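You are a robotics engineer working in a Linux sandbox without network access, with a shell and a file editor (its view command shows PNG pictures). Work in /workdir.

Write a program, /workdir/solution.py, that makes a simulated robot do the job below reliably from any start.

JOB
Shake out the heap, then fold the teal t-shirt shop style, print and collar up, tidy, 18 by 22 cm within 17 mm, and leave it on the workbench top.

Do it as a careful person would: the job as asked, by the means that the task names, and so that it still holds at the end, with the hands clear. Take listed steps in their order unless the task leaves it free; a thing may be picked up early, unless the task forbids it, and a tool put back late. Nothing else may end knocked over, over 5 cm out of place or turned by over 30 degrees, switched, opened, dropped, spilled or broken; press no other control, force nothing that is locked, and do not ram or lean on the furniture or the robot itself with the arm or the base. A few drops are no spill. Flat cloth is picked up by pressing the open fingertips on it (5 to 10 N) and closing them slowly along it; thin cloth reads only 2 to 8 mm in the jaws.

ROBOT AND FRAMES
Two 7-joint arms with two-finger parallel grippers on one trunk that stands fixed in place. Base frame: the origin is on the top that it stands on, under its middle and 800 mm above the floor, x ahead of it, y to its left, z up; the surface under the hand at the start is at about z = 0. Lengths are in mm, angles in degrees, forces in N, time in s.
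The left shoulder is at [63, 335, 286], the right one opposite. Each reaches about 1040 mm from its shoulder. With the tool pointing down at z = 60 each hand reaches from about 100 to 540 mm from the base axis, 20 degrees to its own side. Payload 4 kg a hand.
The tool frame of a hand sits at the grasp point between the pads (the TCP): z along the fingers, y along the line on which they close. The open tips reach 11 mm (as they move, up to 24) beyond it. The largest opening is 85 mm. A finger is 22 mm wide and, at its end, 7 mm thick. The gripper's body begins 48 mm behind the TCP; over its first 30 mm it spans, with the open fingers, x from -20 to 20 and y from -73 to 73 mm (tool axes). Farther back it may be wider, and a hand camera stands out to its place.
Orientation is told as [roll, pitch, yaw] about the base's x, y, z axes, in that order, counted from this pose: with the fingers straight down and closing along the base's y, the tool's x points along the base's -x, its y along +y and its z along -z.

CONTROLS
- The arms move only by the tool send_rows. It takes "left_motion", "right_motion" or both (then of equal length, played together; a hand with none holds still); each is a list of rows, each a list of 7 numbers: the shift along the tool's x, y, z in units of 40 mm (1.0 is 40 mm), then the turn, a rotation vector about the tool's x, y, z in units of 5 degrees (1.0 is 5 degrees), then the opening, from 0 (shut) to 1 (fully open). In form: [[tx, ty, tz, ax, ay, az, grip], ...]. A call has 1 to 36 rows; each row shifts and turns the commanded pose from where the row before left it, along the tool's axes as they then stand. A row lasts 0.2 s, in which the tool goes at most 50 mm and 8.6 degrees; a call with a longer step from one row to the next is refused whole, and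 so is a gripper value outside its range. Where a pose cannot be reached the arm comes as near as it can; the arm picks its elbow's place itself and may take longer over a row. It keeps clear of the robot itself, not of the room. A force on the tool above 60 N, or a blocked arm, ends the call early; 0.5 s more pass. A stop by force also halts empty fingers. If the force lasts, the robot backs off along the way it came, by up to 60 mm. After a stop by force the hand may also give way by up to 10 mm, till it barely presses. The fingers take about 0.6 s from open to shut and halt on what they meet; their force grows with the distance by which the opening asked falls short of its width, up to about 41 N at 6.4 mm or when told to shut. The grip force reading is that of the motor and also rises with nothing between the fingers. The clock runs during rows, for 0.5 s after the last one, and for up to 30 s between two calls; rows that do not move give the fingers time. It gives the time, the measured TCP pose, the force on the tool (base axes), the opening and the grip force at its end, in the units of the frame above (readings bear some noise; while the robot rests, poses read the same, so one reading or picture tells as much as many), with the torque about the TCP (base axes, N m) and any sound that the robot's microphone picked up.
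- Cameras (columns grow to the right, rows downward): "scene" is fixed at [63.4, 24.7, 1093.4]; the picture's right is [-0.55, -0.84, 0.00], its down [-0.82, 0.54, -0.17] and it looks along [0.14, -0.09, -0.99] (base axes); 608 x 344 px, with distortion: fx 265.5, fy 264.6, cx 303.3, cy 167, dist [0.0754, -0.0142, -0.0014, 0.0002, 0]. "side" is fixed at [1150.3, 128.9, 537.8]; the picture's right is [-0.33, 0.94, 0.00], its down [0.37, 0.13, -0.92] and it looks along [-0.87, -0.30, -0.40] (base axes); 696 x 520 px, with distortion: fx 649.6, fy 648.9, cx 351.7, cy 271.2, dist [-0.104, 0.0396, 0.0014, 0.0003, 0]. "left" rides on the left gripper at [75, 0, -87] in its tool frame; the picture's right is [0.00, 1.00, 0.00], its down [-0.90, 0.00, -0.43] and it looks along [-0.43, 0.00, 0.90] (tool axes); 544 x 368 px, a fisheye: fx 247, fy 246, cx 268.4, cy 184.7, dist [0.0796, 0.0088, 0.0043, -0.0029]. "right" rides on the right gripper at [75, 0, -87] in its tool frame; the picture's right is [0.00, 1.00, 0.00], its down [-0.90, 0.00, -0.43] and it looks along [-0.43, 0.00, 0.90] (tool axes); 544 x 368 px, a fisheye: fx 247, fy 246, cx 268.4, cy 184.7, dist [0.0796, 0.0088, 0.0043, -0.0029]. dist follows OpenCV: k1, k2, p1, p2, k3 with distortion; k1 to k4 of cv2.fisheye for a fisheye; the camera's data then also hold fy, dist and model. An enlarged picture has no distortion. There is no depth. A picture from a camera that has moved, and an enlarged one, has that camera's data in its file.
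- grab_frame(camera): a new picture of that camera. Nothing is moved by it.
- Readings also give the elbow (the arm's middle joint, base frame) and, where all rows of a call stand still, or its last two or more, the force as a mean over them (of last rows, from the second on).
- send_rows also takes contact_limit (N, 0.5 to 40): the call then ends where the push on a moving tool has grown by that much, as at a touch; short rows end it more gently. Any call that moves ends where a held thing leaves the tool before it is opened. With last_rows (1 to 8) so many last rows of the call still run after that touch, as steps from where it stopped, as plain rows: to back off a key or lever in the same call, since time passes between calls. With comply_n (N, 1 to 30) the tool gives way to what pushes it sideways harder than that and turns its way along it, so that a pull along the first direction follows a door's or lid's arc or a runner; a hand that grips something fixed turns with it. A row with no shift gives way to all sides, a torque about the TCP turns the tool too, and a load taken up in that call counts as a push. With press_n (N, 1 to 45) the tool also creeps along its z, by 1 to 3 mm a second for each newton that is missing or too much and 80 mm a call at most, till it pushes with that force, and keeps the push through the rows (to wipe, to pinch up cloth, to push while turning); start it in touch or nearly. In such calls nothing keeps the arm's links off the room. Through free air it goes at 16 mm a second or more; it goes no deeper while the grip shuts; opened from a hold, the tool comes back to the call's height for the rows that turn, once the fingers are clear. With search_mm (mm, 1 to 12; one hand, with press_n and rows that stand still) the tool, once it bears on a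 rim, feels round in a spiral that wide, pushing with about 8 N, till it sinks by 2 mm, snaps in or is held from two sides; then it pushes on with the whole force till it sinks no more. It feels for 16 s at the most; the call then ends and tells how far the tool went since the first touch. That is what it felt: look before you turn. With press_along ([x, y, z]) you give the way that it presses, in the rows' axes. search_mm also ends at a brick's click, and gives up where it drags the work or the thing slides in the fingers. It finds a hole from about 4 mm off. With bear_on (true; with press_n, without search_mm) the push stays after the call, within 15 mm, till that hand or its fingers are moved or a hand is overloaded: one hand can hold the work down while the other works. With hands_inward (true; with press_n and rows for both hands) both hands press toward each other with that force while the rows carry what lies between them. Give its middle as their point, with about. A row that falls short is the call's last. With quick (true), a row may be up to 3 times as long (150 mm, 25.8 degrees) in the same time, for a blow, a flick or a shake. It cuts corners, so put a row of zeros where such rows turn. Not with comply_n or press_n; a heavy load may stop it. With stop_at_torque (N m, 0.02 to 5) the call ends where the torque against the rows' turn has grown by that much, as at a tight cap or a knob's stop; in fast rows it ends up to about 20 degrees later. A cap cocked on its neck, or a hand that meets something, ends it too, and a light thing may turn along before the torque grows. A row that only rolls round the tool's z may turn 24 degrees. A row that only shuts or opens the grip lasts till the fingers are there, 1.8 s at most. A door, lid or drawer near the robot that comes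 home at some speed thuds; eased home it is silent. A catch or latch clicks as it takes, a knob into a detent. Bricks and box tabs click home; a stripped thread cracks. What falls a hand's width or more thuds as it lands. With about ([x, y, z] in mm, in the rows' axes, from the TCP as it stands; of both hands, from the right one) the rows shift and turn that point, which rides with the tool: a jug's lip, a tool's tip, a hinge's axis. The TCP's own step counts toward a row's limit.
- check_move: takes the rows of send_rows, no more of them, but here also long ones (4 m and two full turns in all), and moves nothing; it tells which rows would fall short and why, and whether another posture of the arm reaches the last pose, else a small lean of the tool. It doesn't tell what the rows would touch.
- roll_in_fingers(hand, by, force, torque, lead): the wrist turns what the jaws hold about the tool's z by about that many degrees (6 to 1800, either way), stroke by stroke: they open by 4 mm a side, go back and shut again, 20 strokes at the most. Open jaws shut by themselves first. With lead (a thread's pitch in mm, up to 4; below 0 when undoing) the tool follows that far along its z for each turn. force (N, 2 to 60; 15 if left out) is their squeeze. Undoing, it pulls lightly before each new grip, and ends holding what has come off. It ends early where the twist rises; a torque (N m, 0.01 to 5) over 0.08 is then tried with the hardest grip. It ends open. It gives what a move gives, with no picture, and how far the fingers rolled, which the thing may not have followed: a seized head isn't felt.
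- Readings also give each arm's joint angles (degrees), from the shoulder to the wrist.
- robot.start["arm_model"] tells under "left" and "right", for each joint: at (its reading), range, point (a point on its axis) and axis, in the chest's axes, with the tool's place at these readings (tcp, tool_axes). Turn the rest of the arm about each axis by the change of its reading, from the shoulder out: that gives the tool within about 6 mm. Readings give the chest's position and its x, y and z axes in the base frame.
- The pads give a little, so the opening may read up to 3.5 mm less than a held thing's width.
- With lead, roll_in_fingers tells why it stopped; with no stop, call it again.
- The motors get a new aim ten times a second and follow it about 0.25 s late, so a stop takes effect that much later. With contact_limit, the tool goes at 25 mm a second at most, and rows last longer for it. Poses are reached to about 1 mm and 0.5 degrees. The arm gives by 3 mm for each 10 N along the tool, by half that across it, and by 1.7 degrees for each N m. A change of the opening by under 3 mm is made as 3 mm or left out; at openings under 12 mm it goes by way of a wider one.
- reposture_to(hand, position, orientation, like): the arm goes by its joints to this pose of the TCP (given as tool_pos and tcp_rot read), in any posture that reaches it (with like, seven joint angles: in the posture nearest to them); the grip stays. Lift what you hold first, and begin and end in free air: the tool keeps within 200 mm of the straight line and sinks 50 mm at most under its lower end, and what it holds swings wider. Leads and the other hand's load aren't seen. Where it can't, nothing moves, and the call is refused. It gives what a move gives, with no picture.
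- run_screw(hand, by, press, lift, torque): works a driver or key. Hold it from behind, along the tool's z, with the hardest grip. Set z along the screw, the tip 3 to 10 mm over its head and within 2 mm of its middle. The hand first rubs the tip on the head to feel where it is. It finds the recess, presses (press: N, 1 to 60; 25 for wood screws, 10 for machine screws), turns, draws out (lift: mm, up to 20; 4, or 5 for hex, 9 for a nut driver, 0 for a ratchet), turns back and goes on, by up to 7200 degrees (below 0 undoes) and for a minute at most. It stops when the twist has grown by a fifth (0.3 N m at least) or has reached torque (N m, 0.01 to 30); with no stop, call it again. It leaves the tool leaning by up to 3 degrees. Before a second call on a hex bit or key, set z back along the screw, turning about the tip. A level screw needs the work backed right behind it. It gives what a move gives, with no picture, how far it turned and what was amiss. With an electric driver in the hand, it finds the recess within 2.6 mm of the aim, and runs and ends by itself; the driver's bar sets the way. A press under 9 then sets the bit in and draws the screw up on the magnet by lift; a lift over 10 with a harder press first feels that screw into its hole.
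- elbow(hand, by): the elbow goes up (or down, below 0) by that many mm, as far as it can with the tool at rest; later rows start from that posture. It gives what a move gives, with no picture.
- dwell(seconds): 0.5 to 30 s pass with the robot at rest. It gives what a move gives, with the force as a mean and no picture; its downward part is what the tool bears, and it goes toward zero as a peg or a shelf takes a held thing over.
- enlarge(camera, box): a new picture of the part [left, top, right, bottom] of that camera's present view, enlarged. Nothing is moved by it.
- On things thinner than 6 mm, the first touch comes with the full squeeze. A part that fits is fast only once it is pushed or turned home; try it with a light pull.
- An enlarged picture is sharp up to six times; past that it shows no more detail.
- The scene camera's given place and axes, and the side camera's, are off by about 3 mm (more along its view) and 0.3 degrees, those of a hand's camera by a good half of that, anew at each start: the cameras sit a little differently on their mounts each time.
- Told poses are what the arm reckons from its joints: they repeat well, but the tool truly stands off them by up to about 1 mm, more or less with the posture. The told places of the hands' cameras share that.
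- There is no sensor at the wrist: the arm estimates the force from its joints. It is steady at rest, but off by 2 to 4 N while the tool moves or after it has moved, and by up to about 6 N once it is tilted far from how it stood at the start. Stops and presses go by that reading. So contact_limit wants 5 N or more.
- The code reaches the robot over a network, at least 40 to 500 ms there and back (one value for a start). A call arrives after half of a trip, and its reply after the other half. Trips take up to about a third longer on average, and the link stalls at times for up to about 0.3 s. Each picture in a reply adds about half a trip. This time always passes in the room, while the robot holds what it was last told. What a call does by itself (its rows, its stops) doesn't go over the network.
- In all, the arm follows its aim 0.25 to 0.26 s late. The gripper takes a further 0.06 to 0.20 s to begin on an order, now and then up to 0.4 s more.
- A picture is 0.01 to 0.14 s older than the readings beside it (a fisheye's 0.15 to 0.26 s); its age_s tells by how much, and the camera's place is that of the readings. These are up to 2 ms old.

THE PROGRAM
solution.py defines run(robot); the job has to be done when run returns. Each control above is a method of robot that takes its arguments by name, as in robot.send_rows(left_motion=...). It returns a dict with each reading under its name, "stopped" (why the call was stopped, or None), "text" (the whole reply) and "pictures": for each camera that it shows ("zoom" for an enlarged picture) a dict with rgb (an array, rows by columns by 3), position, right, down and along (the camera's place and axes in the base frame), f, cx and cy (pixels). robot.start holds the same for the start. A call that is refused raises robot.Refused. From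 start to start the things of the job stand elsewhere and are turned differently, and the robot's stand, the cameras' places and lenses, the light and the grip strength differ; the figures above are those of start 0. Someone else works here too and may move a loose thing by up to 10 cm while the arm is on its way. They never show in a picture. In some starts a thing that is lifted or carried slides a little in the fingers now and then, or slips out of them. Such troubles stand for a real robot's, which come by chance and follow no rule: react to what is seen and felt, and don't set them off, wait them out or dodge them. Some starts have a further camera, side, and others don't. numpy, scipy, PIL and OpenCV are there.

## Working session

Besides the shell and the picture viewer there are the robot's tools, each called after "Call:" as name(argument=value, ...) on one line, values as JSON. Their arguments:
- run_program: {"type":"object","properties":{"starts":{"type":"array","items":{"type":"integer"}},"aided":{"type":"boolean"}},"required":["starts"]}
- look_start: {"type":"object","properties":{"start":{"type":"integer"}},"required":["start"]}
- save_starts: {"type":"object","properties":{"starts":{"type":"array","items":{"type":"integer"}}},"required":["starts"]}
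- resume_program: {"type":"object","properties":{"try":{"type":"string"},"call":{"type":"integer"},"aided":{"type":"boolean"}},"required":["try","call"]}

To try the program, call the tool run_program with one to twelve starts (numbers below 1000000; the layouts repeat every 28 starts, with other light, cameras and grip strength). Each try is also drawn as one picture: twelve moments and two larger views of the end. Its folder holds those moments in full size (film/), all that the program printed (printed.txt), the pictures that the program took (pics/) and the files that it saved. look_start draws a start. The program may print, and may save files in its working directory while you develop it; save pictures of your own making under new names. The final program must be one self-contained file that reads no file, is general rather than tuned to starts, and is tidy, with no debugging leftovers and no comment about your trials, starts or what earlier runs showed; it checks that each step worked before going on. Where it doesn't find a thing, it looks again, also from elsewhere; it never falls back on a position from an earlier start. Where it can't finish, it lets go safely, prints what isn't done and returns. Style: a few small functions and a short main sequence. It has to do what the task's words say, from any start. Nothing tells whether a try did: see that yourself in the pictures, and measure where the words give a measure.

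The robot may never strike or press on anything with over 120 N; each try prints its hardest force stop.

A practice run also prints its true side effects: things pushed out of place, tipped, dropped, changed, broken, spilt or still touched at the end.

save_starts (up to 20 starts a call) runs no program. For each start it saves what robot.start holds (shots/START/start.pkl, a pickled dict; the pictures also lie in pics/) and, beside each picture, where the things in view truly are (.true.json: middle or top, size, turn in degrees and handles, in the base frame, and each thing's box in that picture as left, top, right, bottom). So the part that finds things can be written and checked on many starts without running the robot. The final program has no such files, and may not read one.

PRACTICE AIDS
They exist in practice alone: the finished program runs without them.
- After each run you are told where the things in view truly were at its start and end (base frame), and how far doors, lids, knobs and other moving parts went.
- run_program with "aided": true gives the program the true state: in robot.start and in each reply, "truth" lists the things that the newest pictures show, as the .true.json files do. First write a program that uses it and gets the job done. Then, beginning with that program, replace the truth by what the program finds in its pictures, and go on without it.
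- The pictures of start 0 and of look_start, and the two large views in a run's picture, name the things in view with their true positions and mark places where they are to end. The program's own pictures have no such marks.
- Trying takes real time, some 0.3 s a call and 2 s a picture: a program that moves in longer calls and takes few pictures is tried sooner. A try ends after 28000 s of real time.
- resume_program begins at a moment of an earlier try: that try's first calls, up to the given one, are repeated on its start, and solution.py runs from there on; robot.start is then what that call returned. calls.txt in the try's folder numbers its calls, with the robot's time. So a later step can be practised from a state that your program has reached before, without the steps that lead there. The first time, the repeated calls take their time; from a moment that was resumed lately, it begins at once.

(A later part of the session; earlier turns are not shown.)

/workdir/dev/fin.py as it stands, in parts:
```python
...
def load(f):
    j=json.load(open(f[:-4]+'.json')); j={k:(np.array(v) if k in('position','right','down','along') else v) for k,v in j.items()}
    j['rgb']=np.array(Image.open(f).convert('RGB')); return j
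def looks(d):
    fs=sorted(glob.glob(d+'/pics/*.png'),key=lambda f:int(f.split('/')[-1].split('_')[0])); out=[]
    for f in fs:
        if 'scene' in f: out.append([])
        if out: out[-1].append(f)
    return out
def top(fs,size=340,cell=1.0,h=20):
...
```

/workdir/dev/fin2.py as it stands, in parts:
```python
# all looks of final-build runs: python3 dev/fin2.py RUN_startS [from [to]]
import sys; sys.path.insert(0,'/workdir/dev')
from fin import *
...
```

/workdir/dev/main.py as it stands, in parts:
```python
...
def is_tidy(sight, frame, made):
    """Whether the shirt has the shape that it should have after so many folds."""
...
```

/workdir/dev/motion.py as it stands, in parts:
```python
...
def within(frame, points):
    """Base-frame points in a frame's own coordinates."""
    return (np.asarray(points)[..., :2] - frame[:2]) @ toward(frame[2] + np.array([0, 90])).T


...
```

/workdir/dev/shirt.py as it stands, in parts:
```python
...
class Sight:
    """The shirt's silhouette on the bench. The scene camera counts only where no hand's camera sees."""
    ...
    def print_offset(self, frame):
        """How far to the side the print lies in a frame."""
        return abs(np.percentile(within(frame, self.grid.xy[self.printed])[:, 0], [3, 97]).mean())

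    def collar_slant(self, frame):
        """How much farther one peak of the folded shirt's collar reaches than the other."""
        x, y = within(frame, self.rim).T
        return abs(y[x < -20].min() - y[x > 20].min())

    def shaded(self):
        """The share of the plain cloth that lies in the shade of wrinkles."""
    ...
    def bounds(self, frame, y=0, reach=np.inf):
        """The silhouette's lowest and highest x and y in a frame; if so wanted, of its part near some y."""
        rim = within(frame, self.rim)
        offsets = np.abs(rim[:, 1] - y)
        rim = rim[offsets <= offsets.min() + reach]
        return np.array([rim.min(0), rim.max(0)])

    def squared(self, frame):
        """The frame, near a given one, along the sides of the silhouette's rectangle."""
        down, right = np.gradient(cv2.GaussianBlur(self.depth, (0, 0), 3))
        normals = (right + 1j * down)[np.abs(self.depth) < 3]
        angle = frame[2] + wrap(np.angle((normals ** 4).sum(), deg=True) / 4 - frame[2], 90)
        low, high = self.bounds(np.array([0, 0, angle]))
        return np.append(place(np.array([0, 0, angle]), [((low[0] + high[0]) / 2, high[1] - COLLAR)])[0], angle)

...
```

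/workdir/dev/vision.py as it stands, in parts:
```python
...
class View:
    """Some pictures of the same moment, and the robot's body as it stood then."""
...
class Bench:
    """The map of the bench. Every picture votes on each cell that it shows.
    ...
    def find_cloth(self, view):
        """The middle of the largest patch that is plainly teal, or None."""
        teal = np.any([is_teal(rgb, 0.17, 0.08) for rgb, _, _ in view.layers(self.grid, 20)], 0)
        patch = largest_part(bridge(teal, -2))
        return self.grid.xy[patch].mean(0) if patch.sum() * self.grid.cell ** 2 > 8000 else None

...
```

View /workdir/v/a.png

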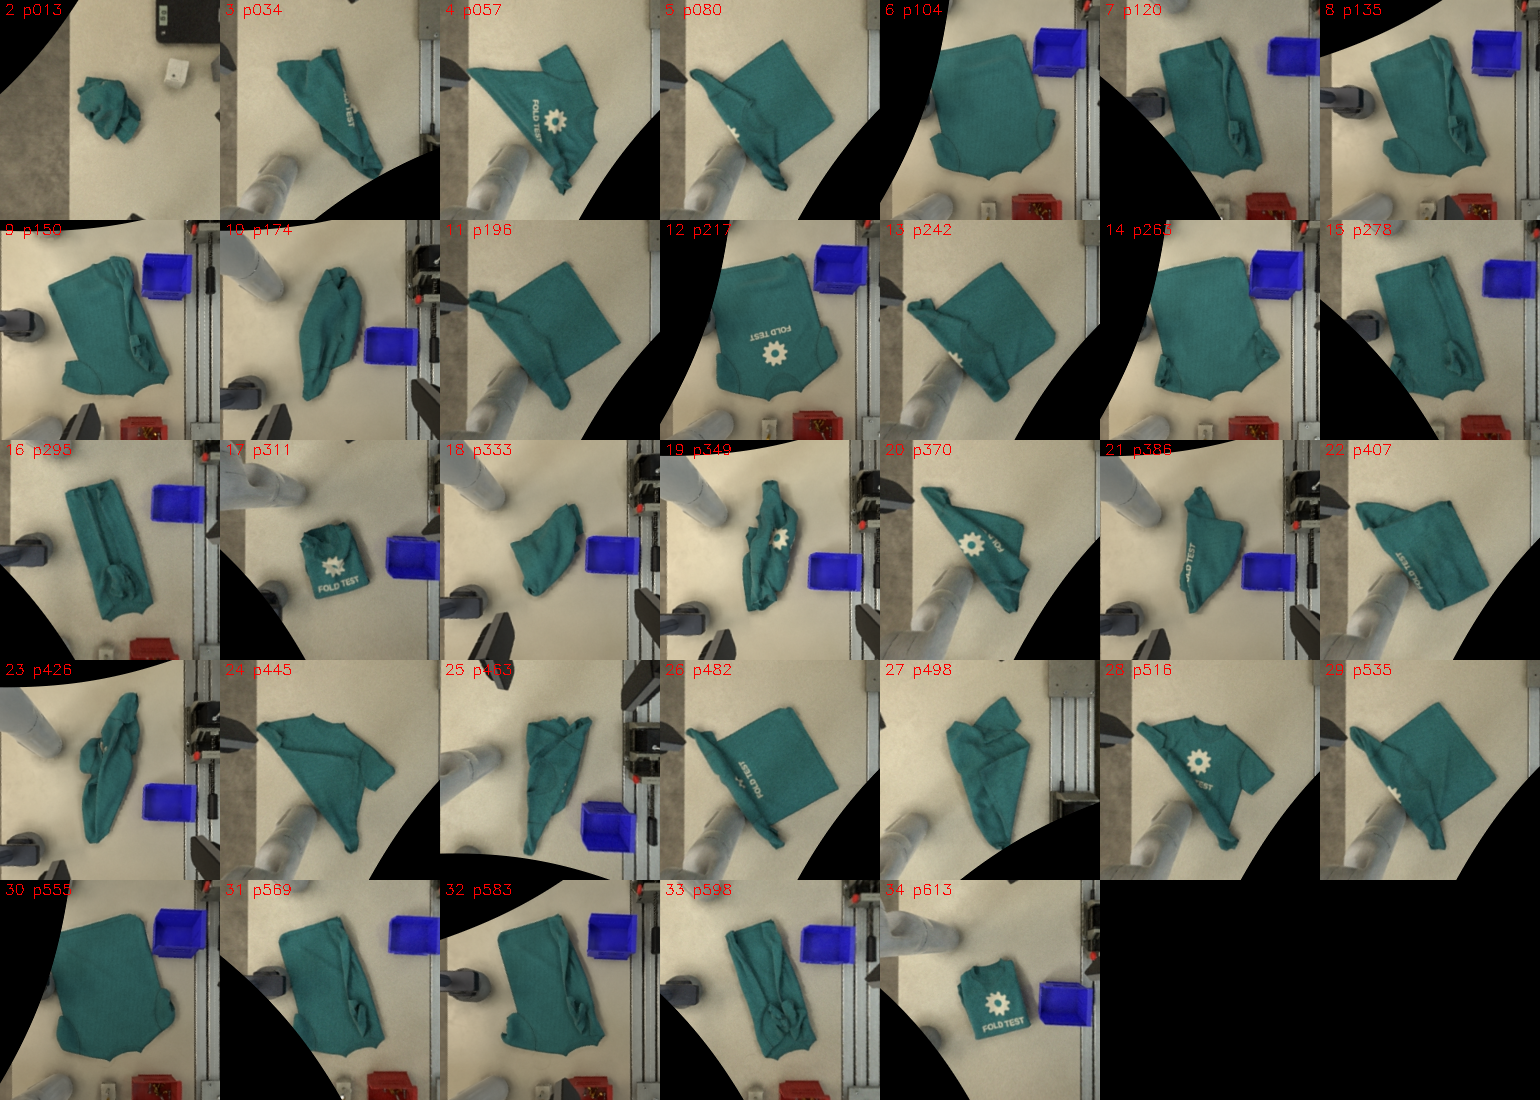

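View /workdir/v/b.png

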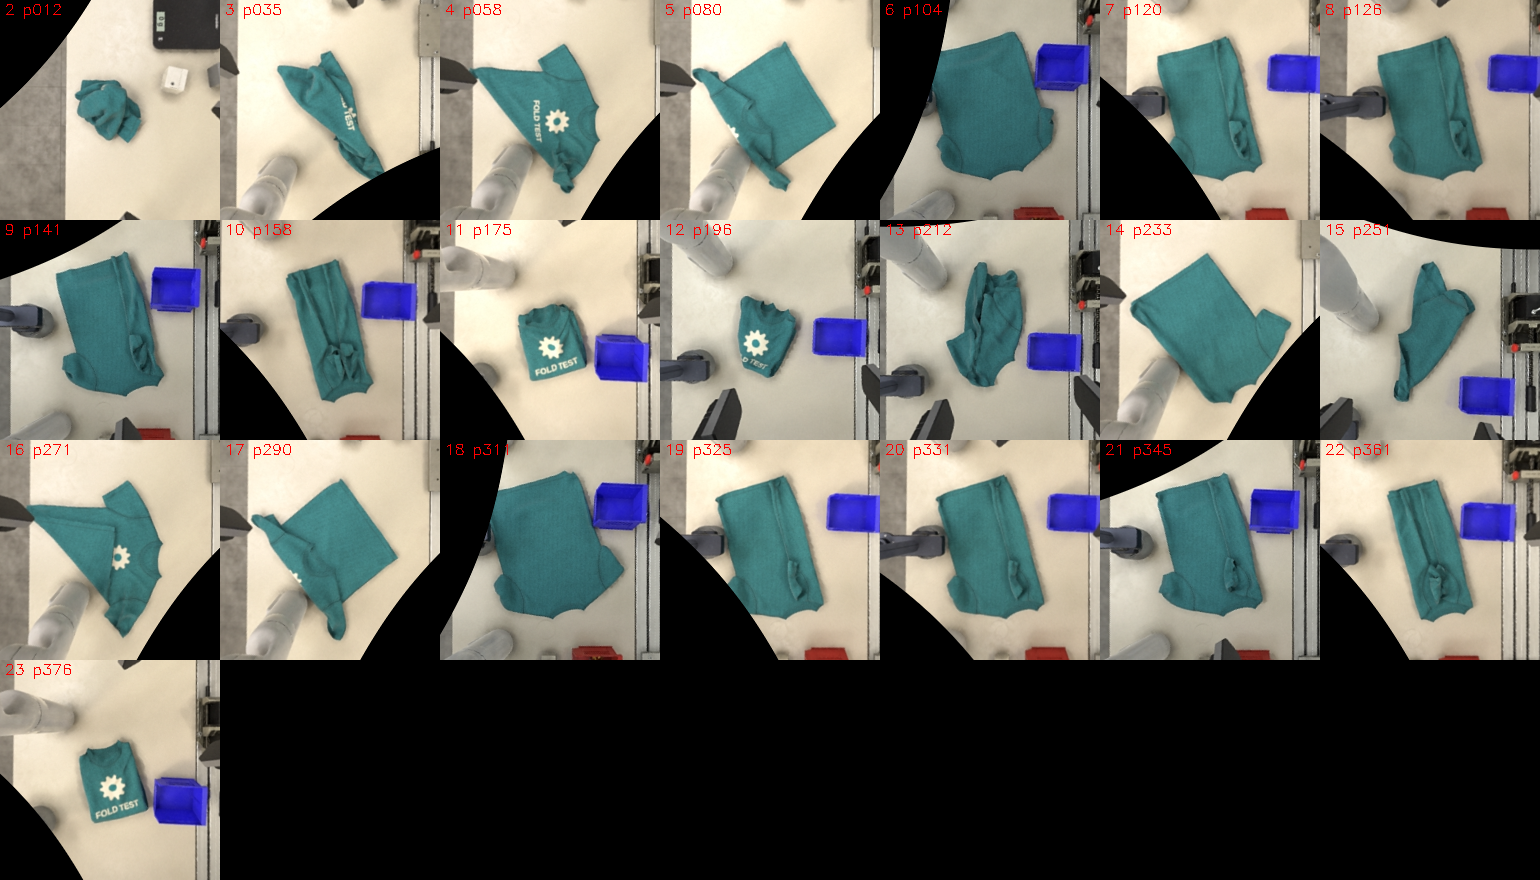

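View /workdir/v/c.png

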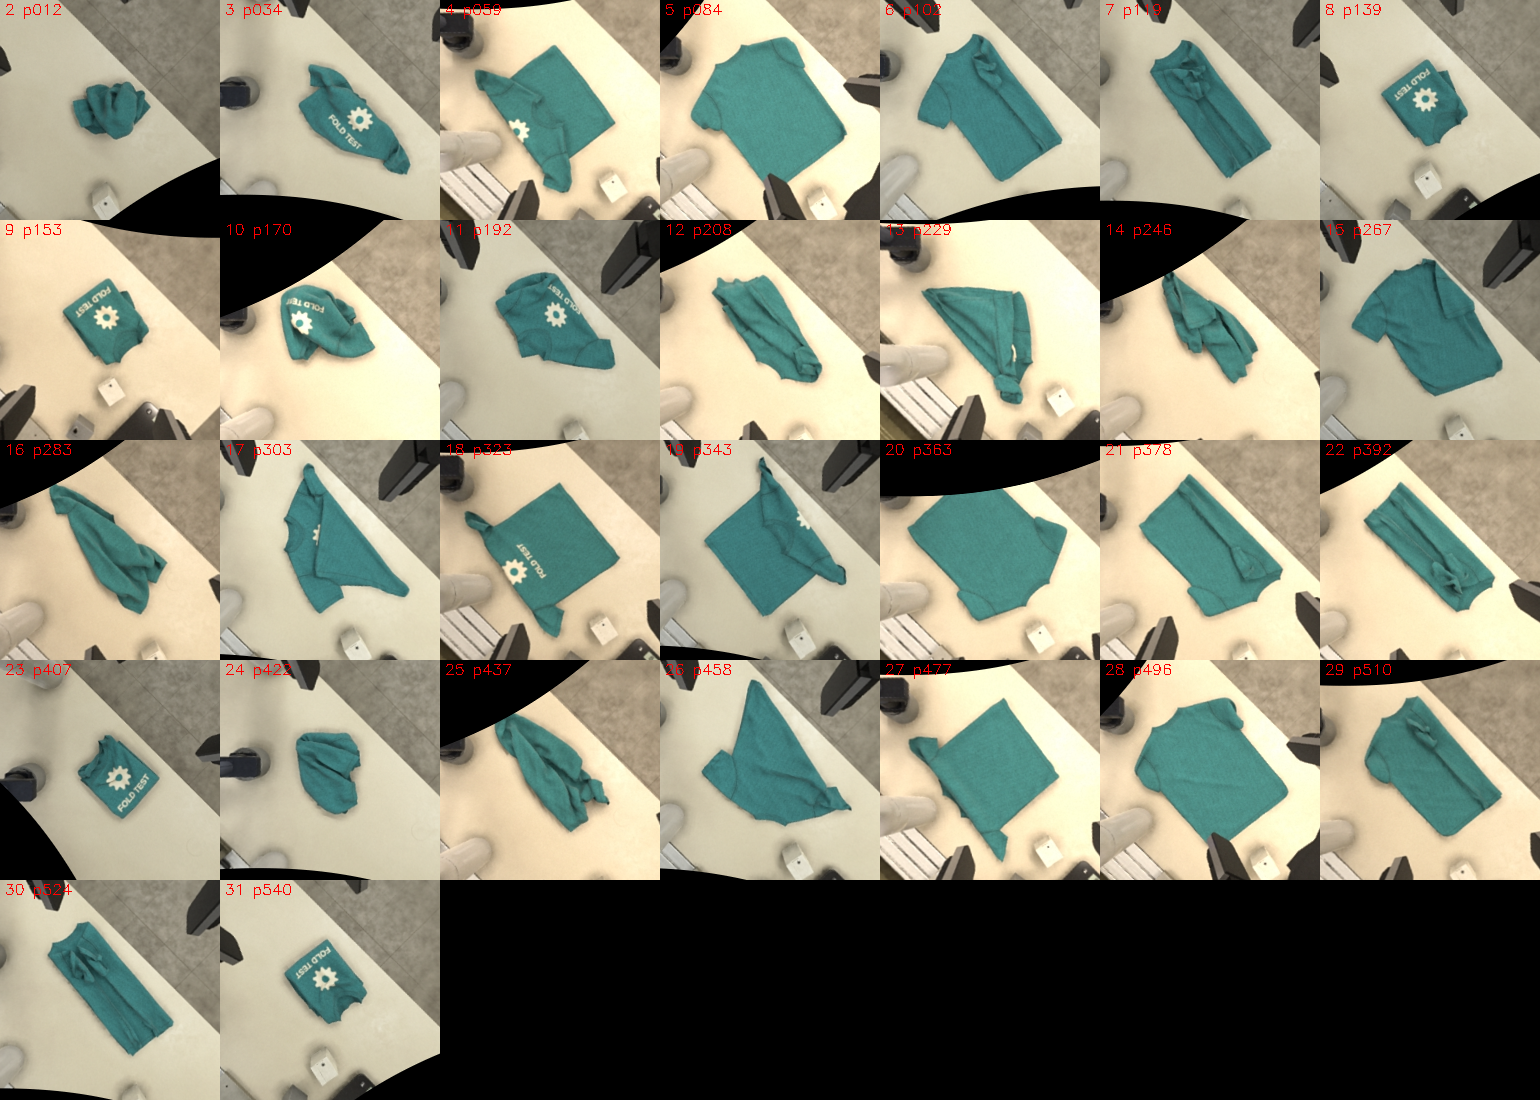

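View /workdir/v/d.png

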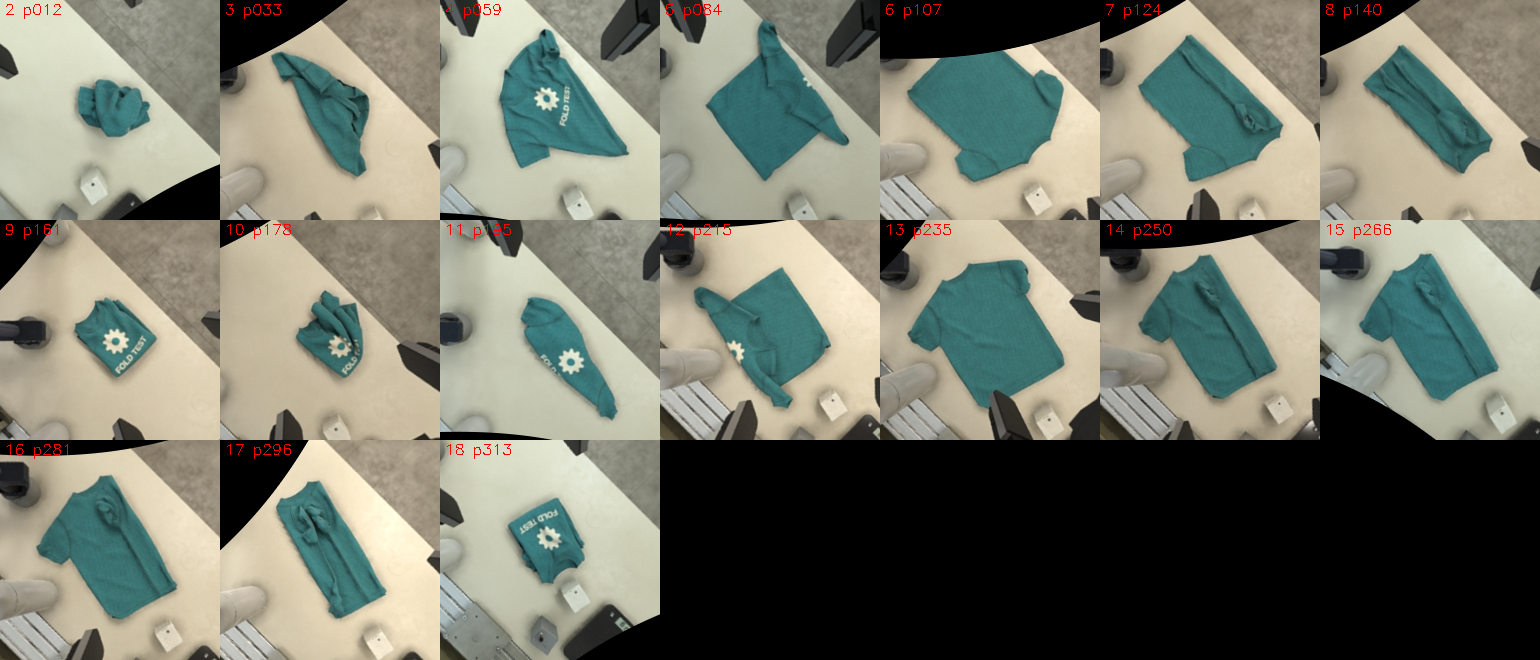

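```bash
cd /workdir && cat > dev/fin3.py <<'EOF'
# close views and checks of chosen looks: python3 dev/fin3.py RUN_startS:i ...
import sys; sys.path.insert(0,'/workdir/dev')
from fin import *
tiles=[]
for a in sys.argv[1:]:
    d,i=a.split(':'); fs=looks('runs/'+d)[int(i)]
    ps=[load(f) for f in fs]
    view=S.View(ps,np.array([[0,0,-1e4,1.]]))
    mid=S.Bench().find_cloth(S.View([p for p in ps if p.get('model')=='fisheye'],np.array([[0,0,-1e4,1.]])))
    s=S.Sight(view,mid)
    best=None
    for ang in (0,90,180,270):
        f=s.squared(np.array([0,0,ang])); lo,hi=s.bounds(f)
        pr=S.within(f,s.grid.xy[s.printed])[:,1].mean()-(lo[1]+hi[1])/2
        if best is None or pr>best[0]: best=pr,f
    f=best[1]; lo,hi=s.bounds(f)
    txt=f'{hi[0]-lo[0]:.0f}x{hi[1]-lo[1]:.0f} fill {s.area/(hi-lo).prod():.2f} sl {s.collar_slant(f):.0f} off {s.print_offset(f):.0f} sh {s.shaded():.3f}'
    print(a,txt,S.is_tidy(s,f,3))
    im=top(fs)[0]; cv2.putText(im,a,(4,14),0,0.5,(255,0,0),1); cv2.putText(im,txt,(4,334),0,0.45,(255,0,0),1); tiles.append(im)
while len(tiles)%4: tiles.append(tiles[0]*0)
Image.fromarray(np.vstack([np.hstack(tiles[i:i+4]) for i in range(0,len(tiles),4)])).save('v/a.png')
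EOF
rm -f v/a.png; python3 dev/fin3.py 019_start174:9 019_start174:16 019_start176:17 019_start177:11 019_start178:8 019_start178:23 019_start179:9 019_start179:18
```

```text
019_start174:9 180x207 fill 0.92 sl 2 off 0 sh 0.077 False
019_start174:16 178x213 fill 0.89 sl 9 off 9 sh 0.118 False
019_start176:17 178x210 fill 0.91 sl 0 off 5 sh 0.129 True
019_start177:11 186x205 fill 0.93 sl 0 off 8 sh 0.052 False
019_start178:8 207x234 fill 0.85 sl 9 off 4 sh 0.035 False
019_start178:23 172x212 fill 0.91 sl 14 off 1 sh 0.063 False
019_start179:9 178x221 fill 0.90 sl 12 off 11 sh 0.015 True
019_start179:18 189x232 fill 0.87 sl 7 off 9 sh 0.078 True
```

View /workdir/v/a.png

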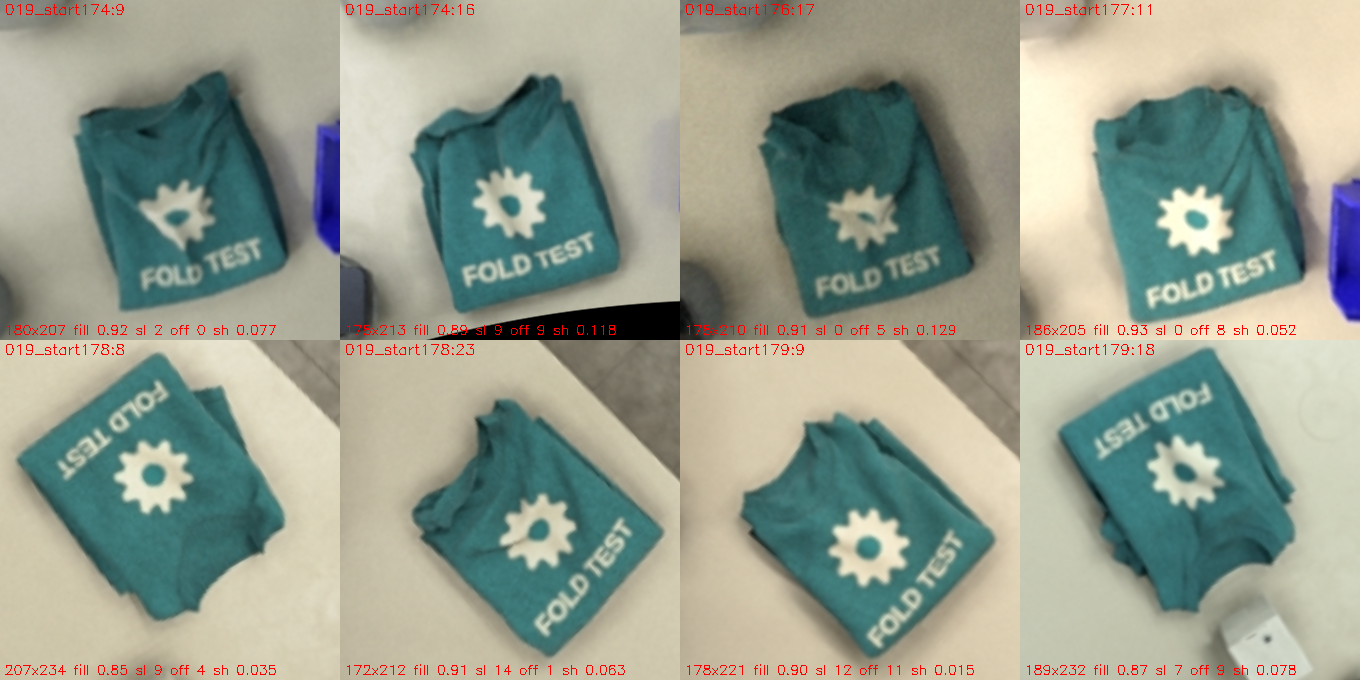

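```bash
cd /workdir && cat dev/log.py; cat dev/x13.py; cat dev/lg.sh; grep -h -i "refus" runs/01[5-8]_start*/log.txt | cut -c1-260 | head -40; sed -n 365,376p runs/019_start174/calls.txt
```

```text
import pickle, time
LOG = None
class Logged:
    def __init__(s, robot):
        s.r = robot; s.start = robot.start; s.Refused = robot.Refused; s.t0 = time.time(); s.n = 0; s.k = 0; s.truth = None; s.t = 0
        s.f = open('log.pkl', 'wb'); pickle.dump(('start', {}, dict(robot.start)), s.f); s.txt = open('log.txt', 'w')
    def say(s, *a): print(*a, file=s.txt, flush=True)
    def __getattr__(s, name):
        def call(**kw):
            try:
                r = getattr(s.r, name)(**kw)
            except s.Refused as e:
                s.say('REFUSED', name, kw.get('hand'), np.round(kw.get('position', 0)), e); raise
            s.n += 1; s.t = r.get('time_s') or s.t
            pickle.dump((name, kw, dict(r)), s.f); s.f.flush()
            line = f"#{s.n} {name} t={r.get('time_s')} real={time.time()-s.t0:.0f} " + ' '.join(f'{k}={len(v) if "motion" in k else np.round(v).astype(int).tolist() if isinstance(v, list) else v}' for k, v in kw.items() if k != 'orientation')
            if r.get('stopped'): line += f" STOP={r['stopped'][:100]}"
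            for h in ('left', 'right'):
                if h + '_tool_pos' in r and (h + '_motion' in kw or kw.get('hand') == h):
                    line += f"\n     {h[0]} p={r[h+'_tool_pos']} r={[round(x) for x in r[h+'_tcp_rot']]} F={r[h+'_force']} w={r[h+'_gripper_width']} g={r[h+'_grip_force']} q={[round(x) for x in r[h+'_joint angles']]}"
            extra = [l for l in r.get('text', '').split('\n') if not l.startswith(('left_', 'right_', 'chest', 'time_s', 'stopped in')) and 'joints allow' not in l]
            if extra and name not in ('grab_frame', 'enlarge'): line += '\n     ' + ' | '.join(extra)[:300]
            for t in r.get('truth', []):
                if 'shirt' in t['name']: s.truth = t
            s.say(line)
            return r
        return call
def note(text, sight=None, frame=None):
    if LOG is None: return
    LOG.say(f'NOTE #{LOG.n} t={LOG.t}', text)
    if sight is not None:
        LOG.k += 1
        if LOG.truth:
            t = LOG.truth; c = np.array(t['corners'])[:, :2]
            LOG.say(f"TRUTH open={t.get('lies_open')} top={t['top_z']} size={norm(c - np.roll(c, 1, 0)).round()[:2]}", {k: v for k, v in t.items() if k not in ('name', 'box', 'corners', 'lies_open', 'top_z')})
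        pickle.dump((text, sight.view.pictures, sight.grid.origin + 510, frame, LOG.truth, LOG.n), open(f'sight{LOG.k:02d}.pkl', 'wb'))
def snap(worker, hand, rad=90):
    p = LOG.start['pictures'].get('side') or SIDE_CAM.setdefault('p', None) or SIDE_CAM.__setitem__('p', LOG.grab_frame(camera='side')['pictures']['side']) or SIDE_CAM['p']
    P = worker.arms.now(hand)[:3] - UP * (rad - 90); (u, v), r = project(p, P), p['f'] * rad / ((P - p['position']) @ p['along']); H, W = p['rgb'].shape[:2]
    if r < u < W - r and r < v < H - r:
        LOG.enlarge(camera='side', box=[float(x) for x in (max(0, u - 1.3 * r), v - r, min(W, u + 1.3 * r), v + r)])
SIDE_CAM = {}
def instrument(robot):
    global LOG
    LOG = Logged(robot)
    def logged(cls, name):
        f = getattr(cls, name)
        def g(*a, **k):
            t = time.process_time(); r = f(*a, **k); LOG.say('PLAN', name, str(r).replace('\n', ' ')[:60], f'{time.process_time() - t:.1f}s'); return r
        setattr(cls, name, g)
    np.set_printoptions(precision=0, suppress=True)
    for n in ('strip', 'fold_places'): logged(Planner, n)
    if 'variant' in globals(): variant(robot)
    return LOG
IDS = {0: (549, -244), 1: (169, -573), 2: (123, -67), 3: (582, -325), 4: (496, -242), 5: (586, -296), 6: (77, 850), 7: (511, -254), 8: (39, 843), 9: (47, 808), 10: (481, -174), 11: (519, -224), 12: (614, -310), 13: (580, -326), 14: (164, -96), 15: (419, -230), 16: (368, 545), 17: (46, 836), 18: (528, -258), 19: (513, -303), 20: (586, -309), 21: (52, 805), 22: (488, -166), 23: (423, -245), 24: (408, -227), 25: (64, 812), 26: (531, -237), 27: (441, -222)}
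def start_id(robot):
    c = [t for t in robot.start['truth'] if 'shirt' in t['name']][0]['centre'][:2]
    return min(IDS, key=lambda s: norm(np.subtract(IDS[s], c)))
def variant(robot):
    global TIME_LIMIT, LAST_ATTEMPT
    LAST_ATTEMPT, TIME_LIMIT = 950, 1300
#!/bin/sh
# compact log: lg.sh RUN STARTS...
r=$1; shift
for s in "$@"; do echo == $s; grep 'NOTE\|REFUSED\|STOP=\|leant' runs/${r}_start$s/log.txt | grep -v ' grip \|option\|sleeve hand\|as much as was asked\| body \| end$' | sed 's/NOTE //; s/ folding -//; s/  */ /g; s/\. / /g; s/\.\]/]/g' | cut -c1-150 | uniq; done
REFUSED reposture_to right [201. 345. 174.] it found no way there; nothing moved
REFUSED reposture_to right [ 459. -363.  173.] it found no way there; nothing moved
REFUSED reposture_to right [369. 396. 171.] it found no way there; nothing moved
REFUSED reposture_to left [342. 204. 451.] it found no way there; nothing moved
REFUSED reposture_to left [  72. -199.  174.] it found no way there; nothing moved
REFUSED reposture_to right [ 102. -156.  173.] it found no way there; nothing moved
365 1158.0 s grab_frame
366 1158.1 s grab_frame
367 1165.2 s reposture_to
368 1166.7 s send_rows
369 1168.1 s send_rows
370 1169.5 s send_rows
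371 1172.0 s send_rows
372 1173.7 s send_rows
373 1175.1 s send_rows
374 1179.7 s reposture_to
375 1185.9 s reposture_to
376 1187.2 s send_rows
```

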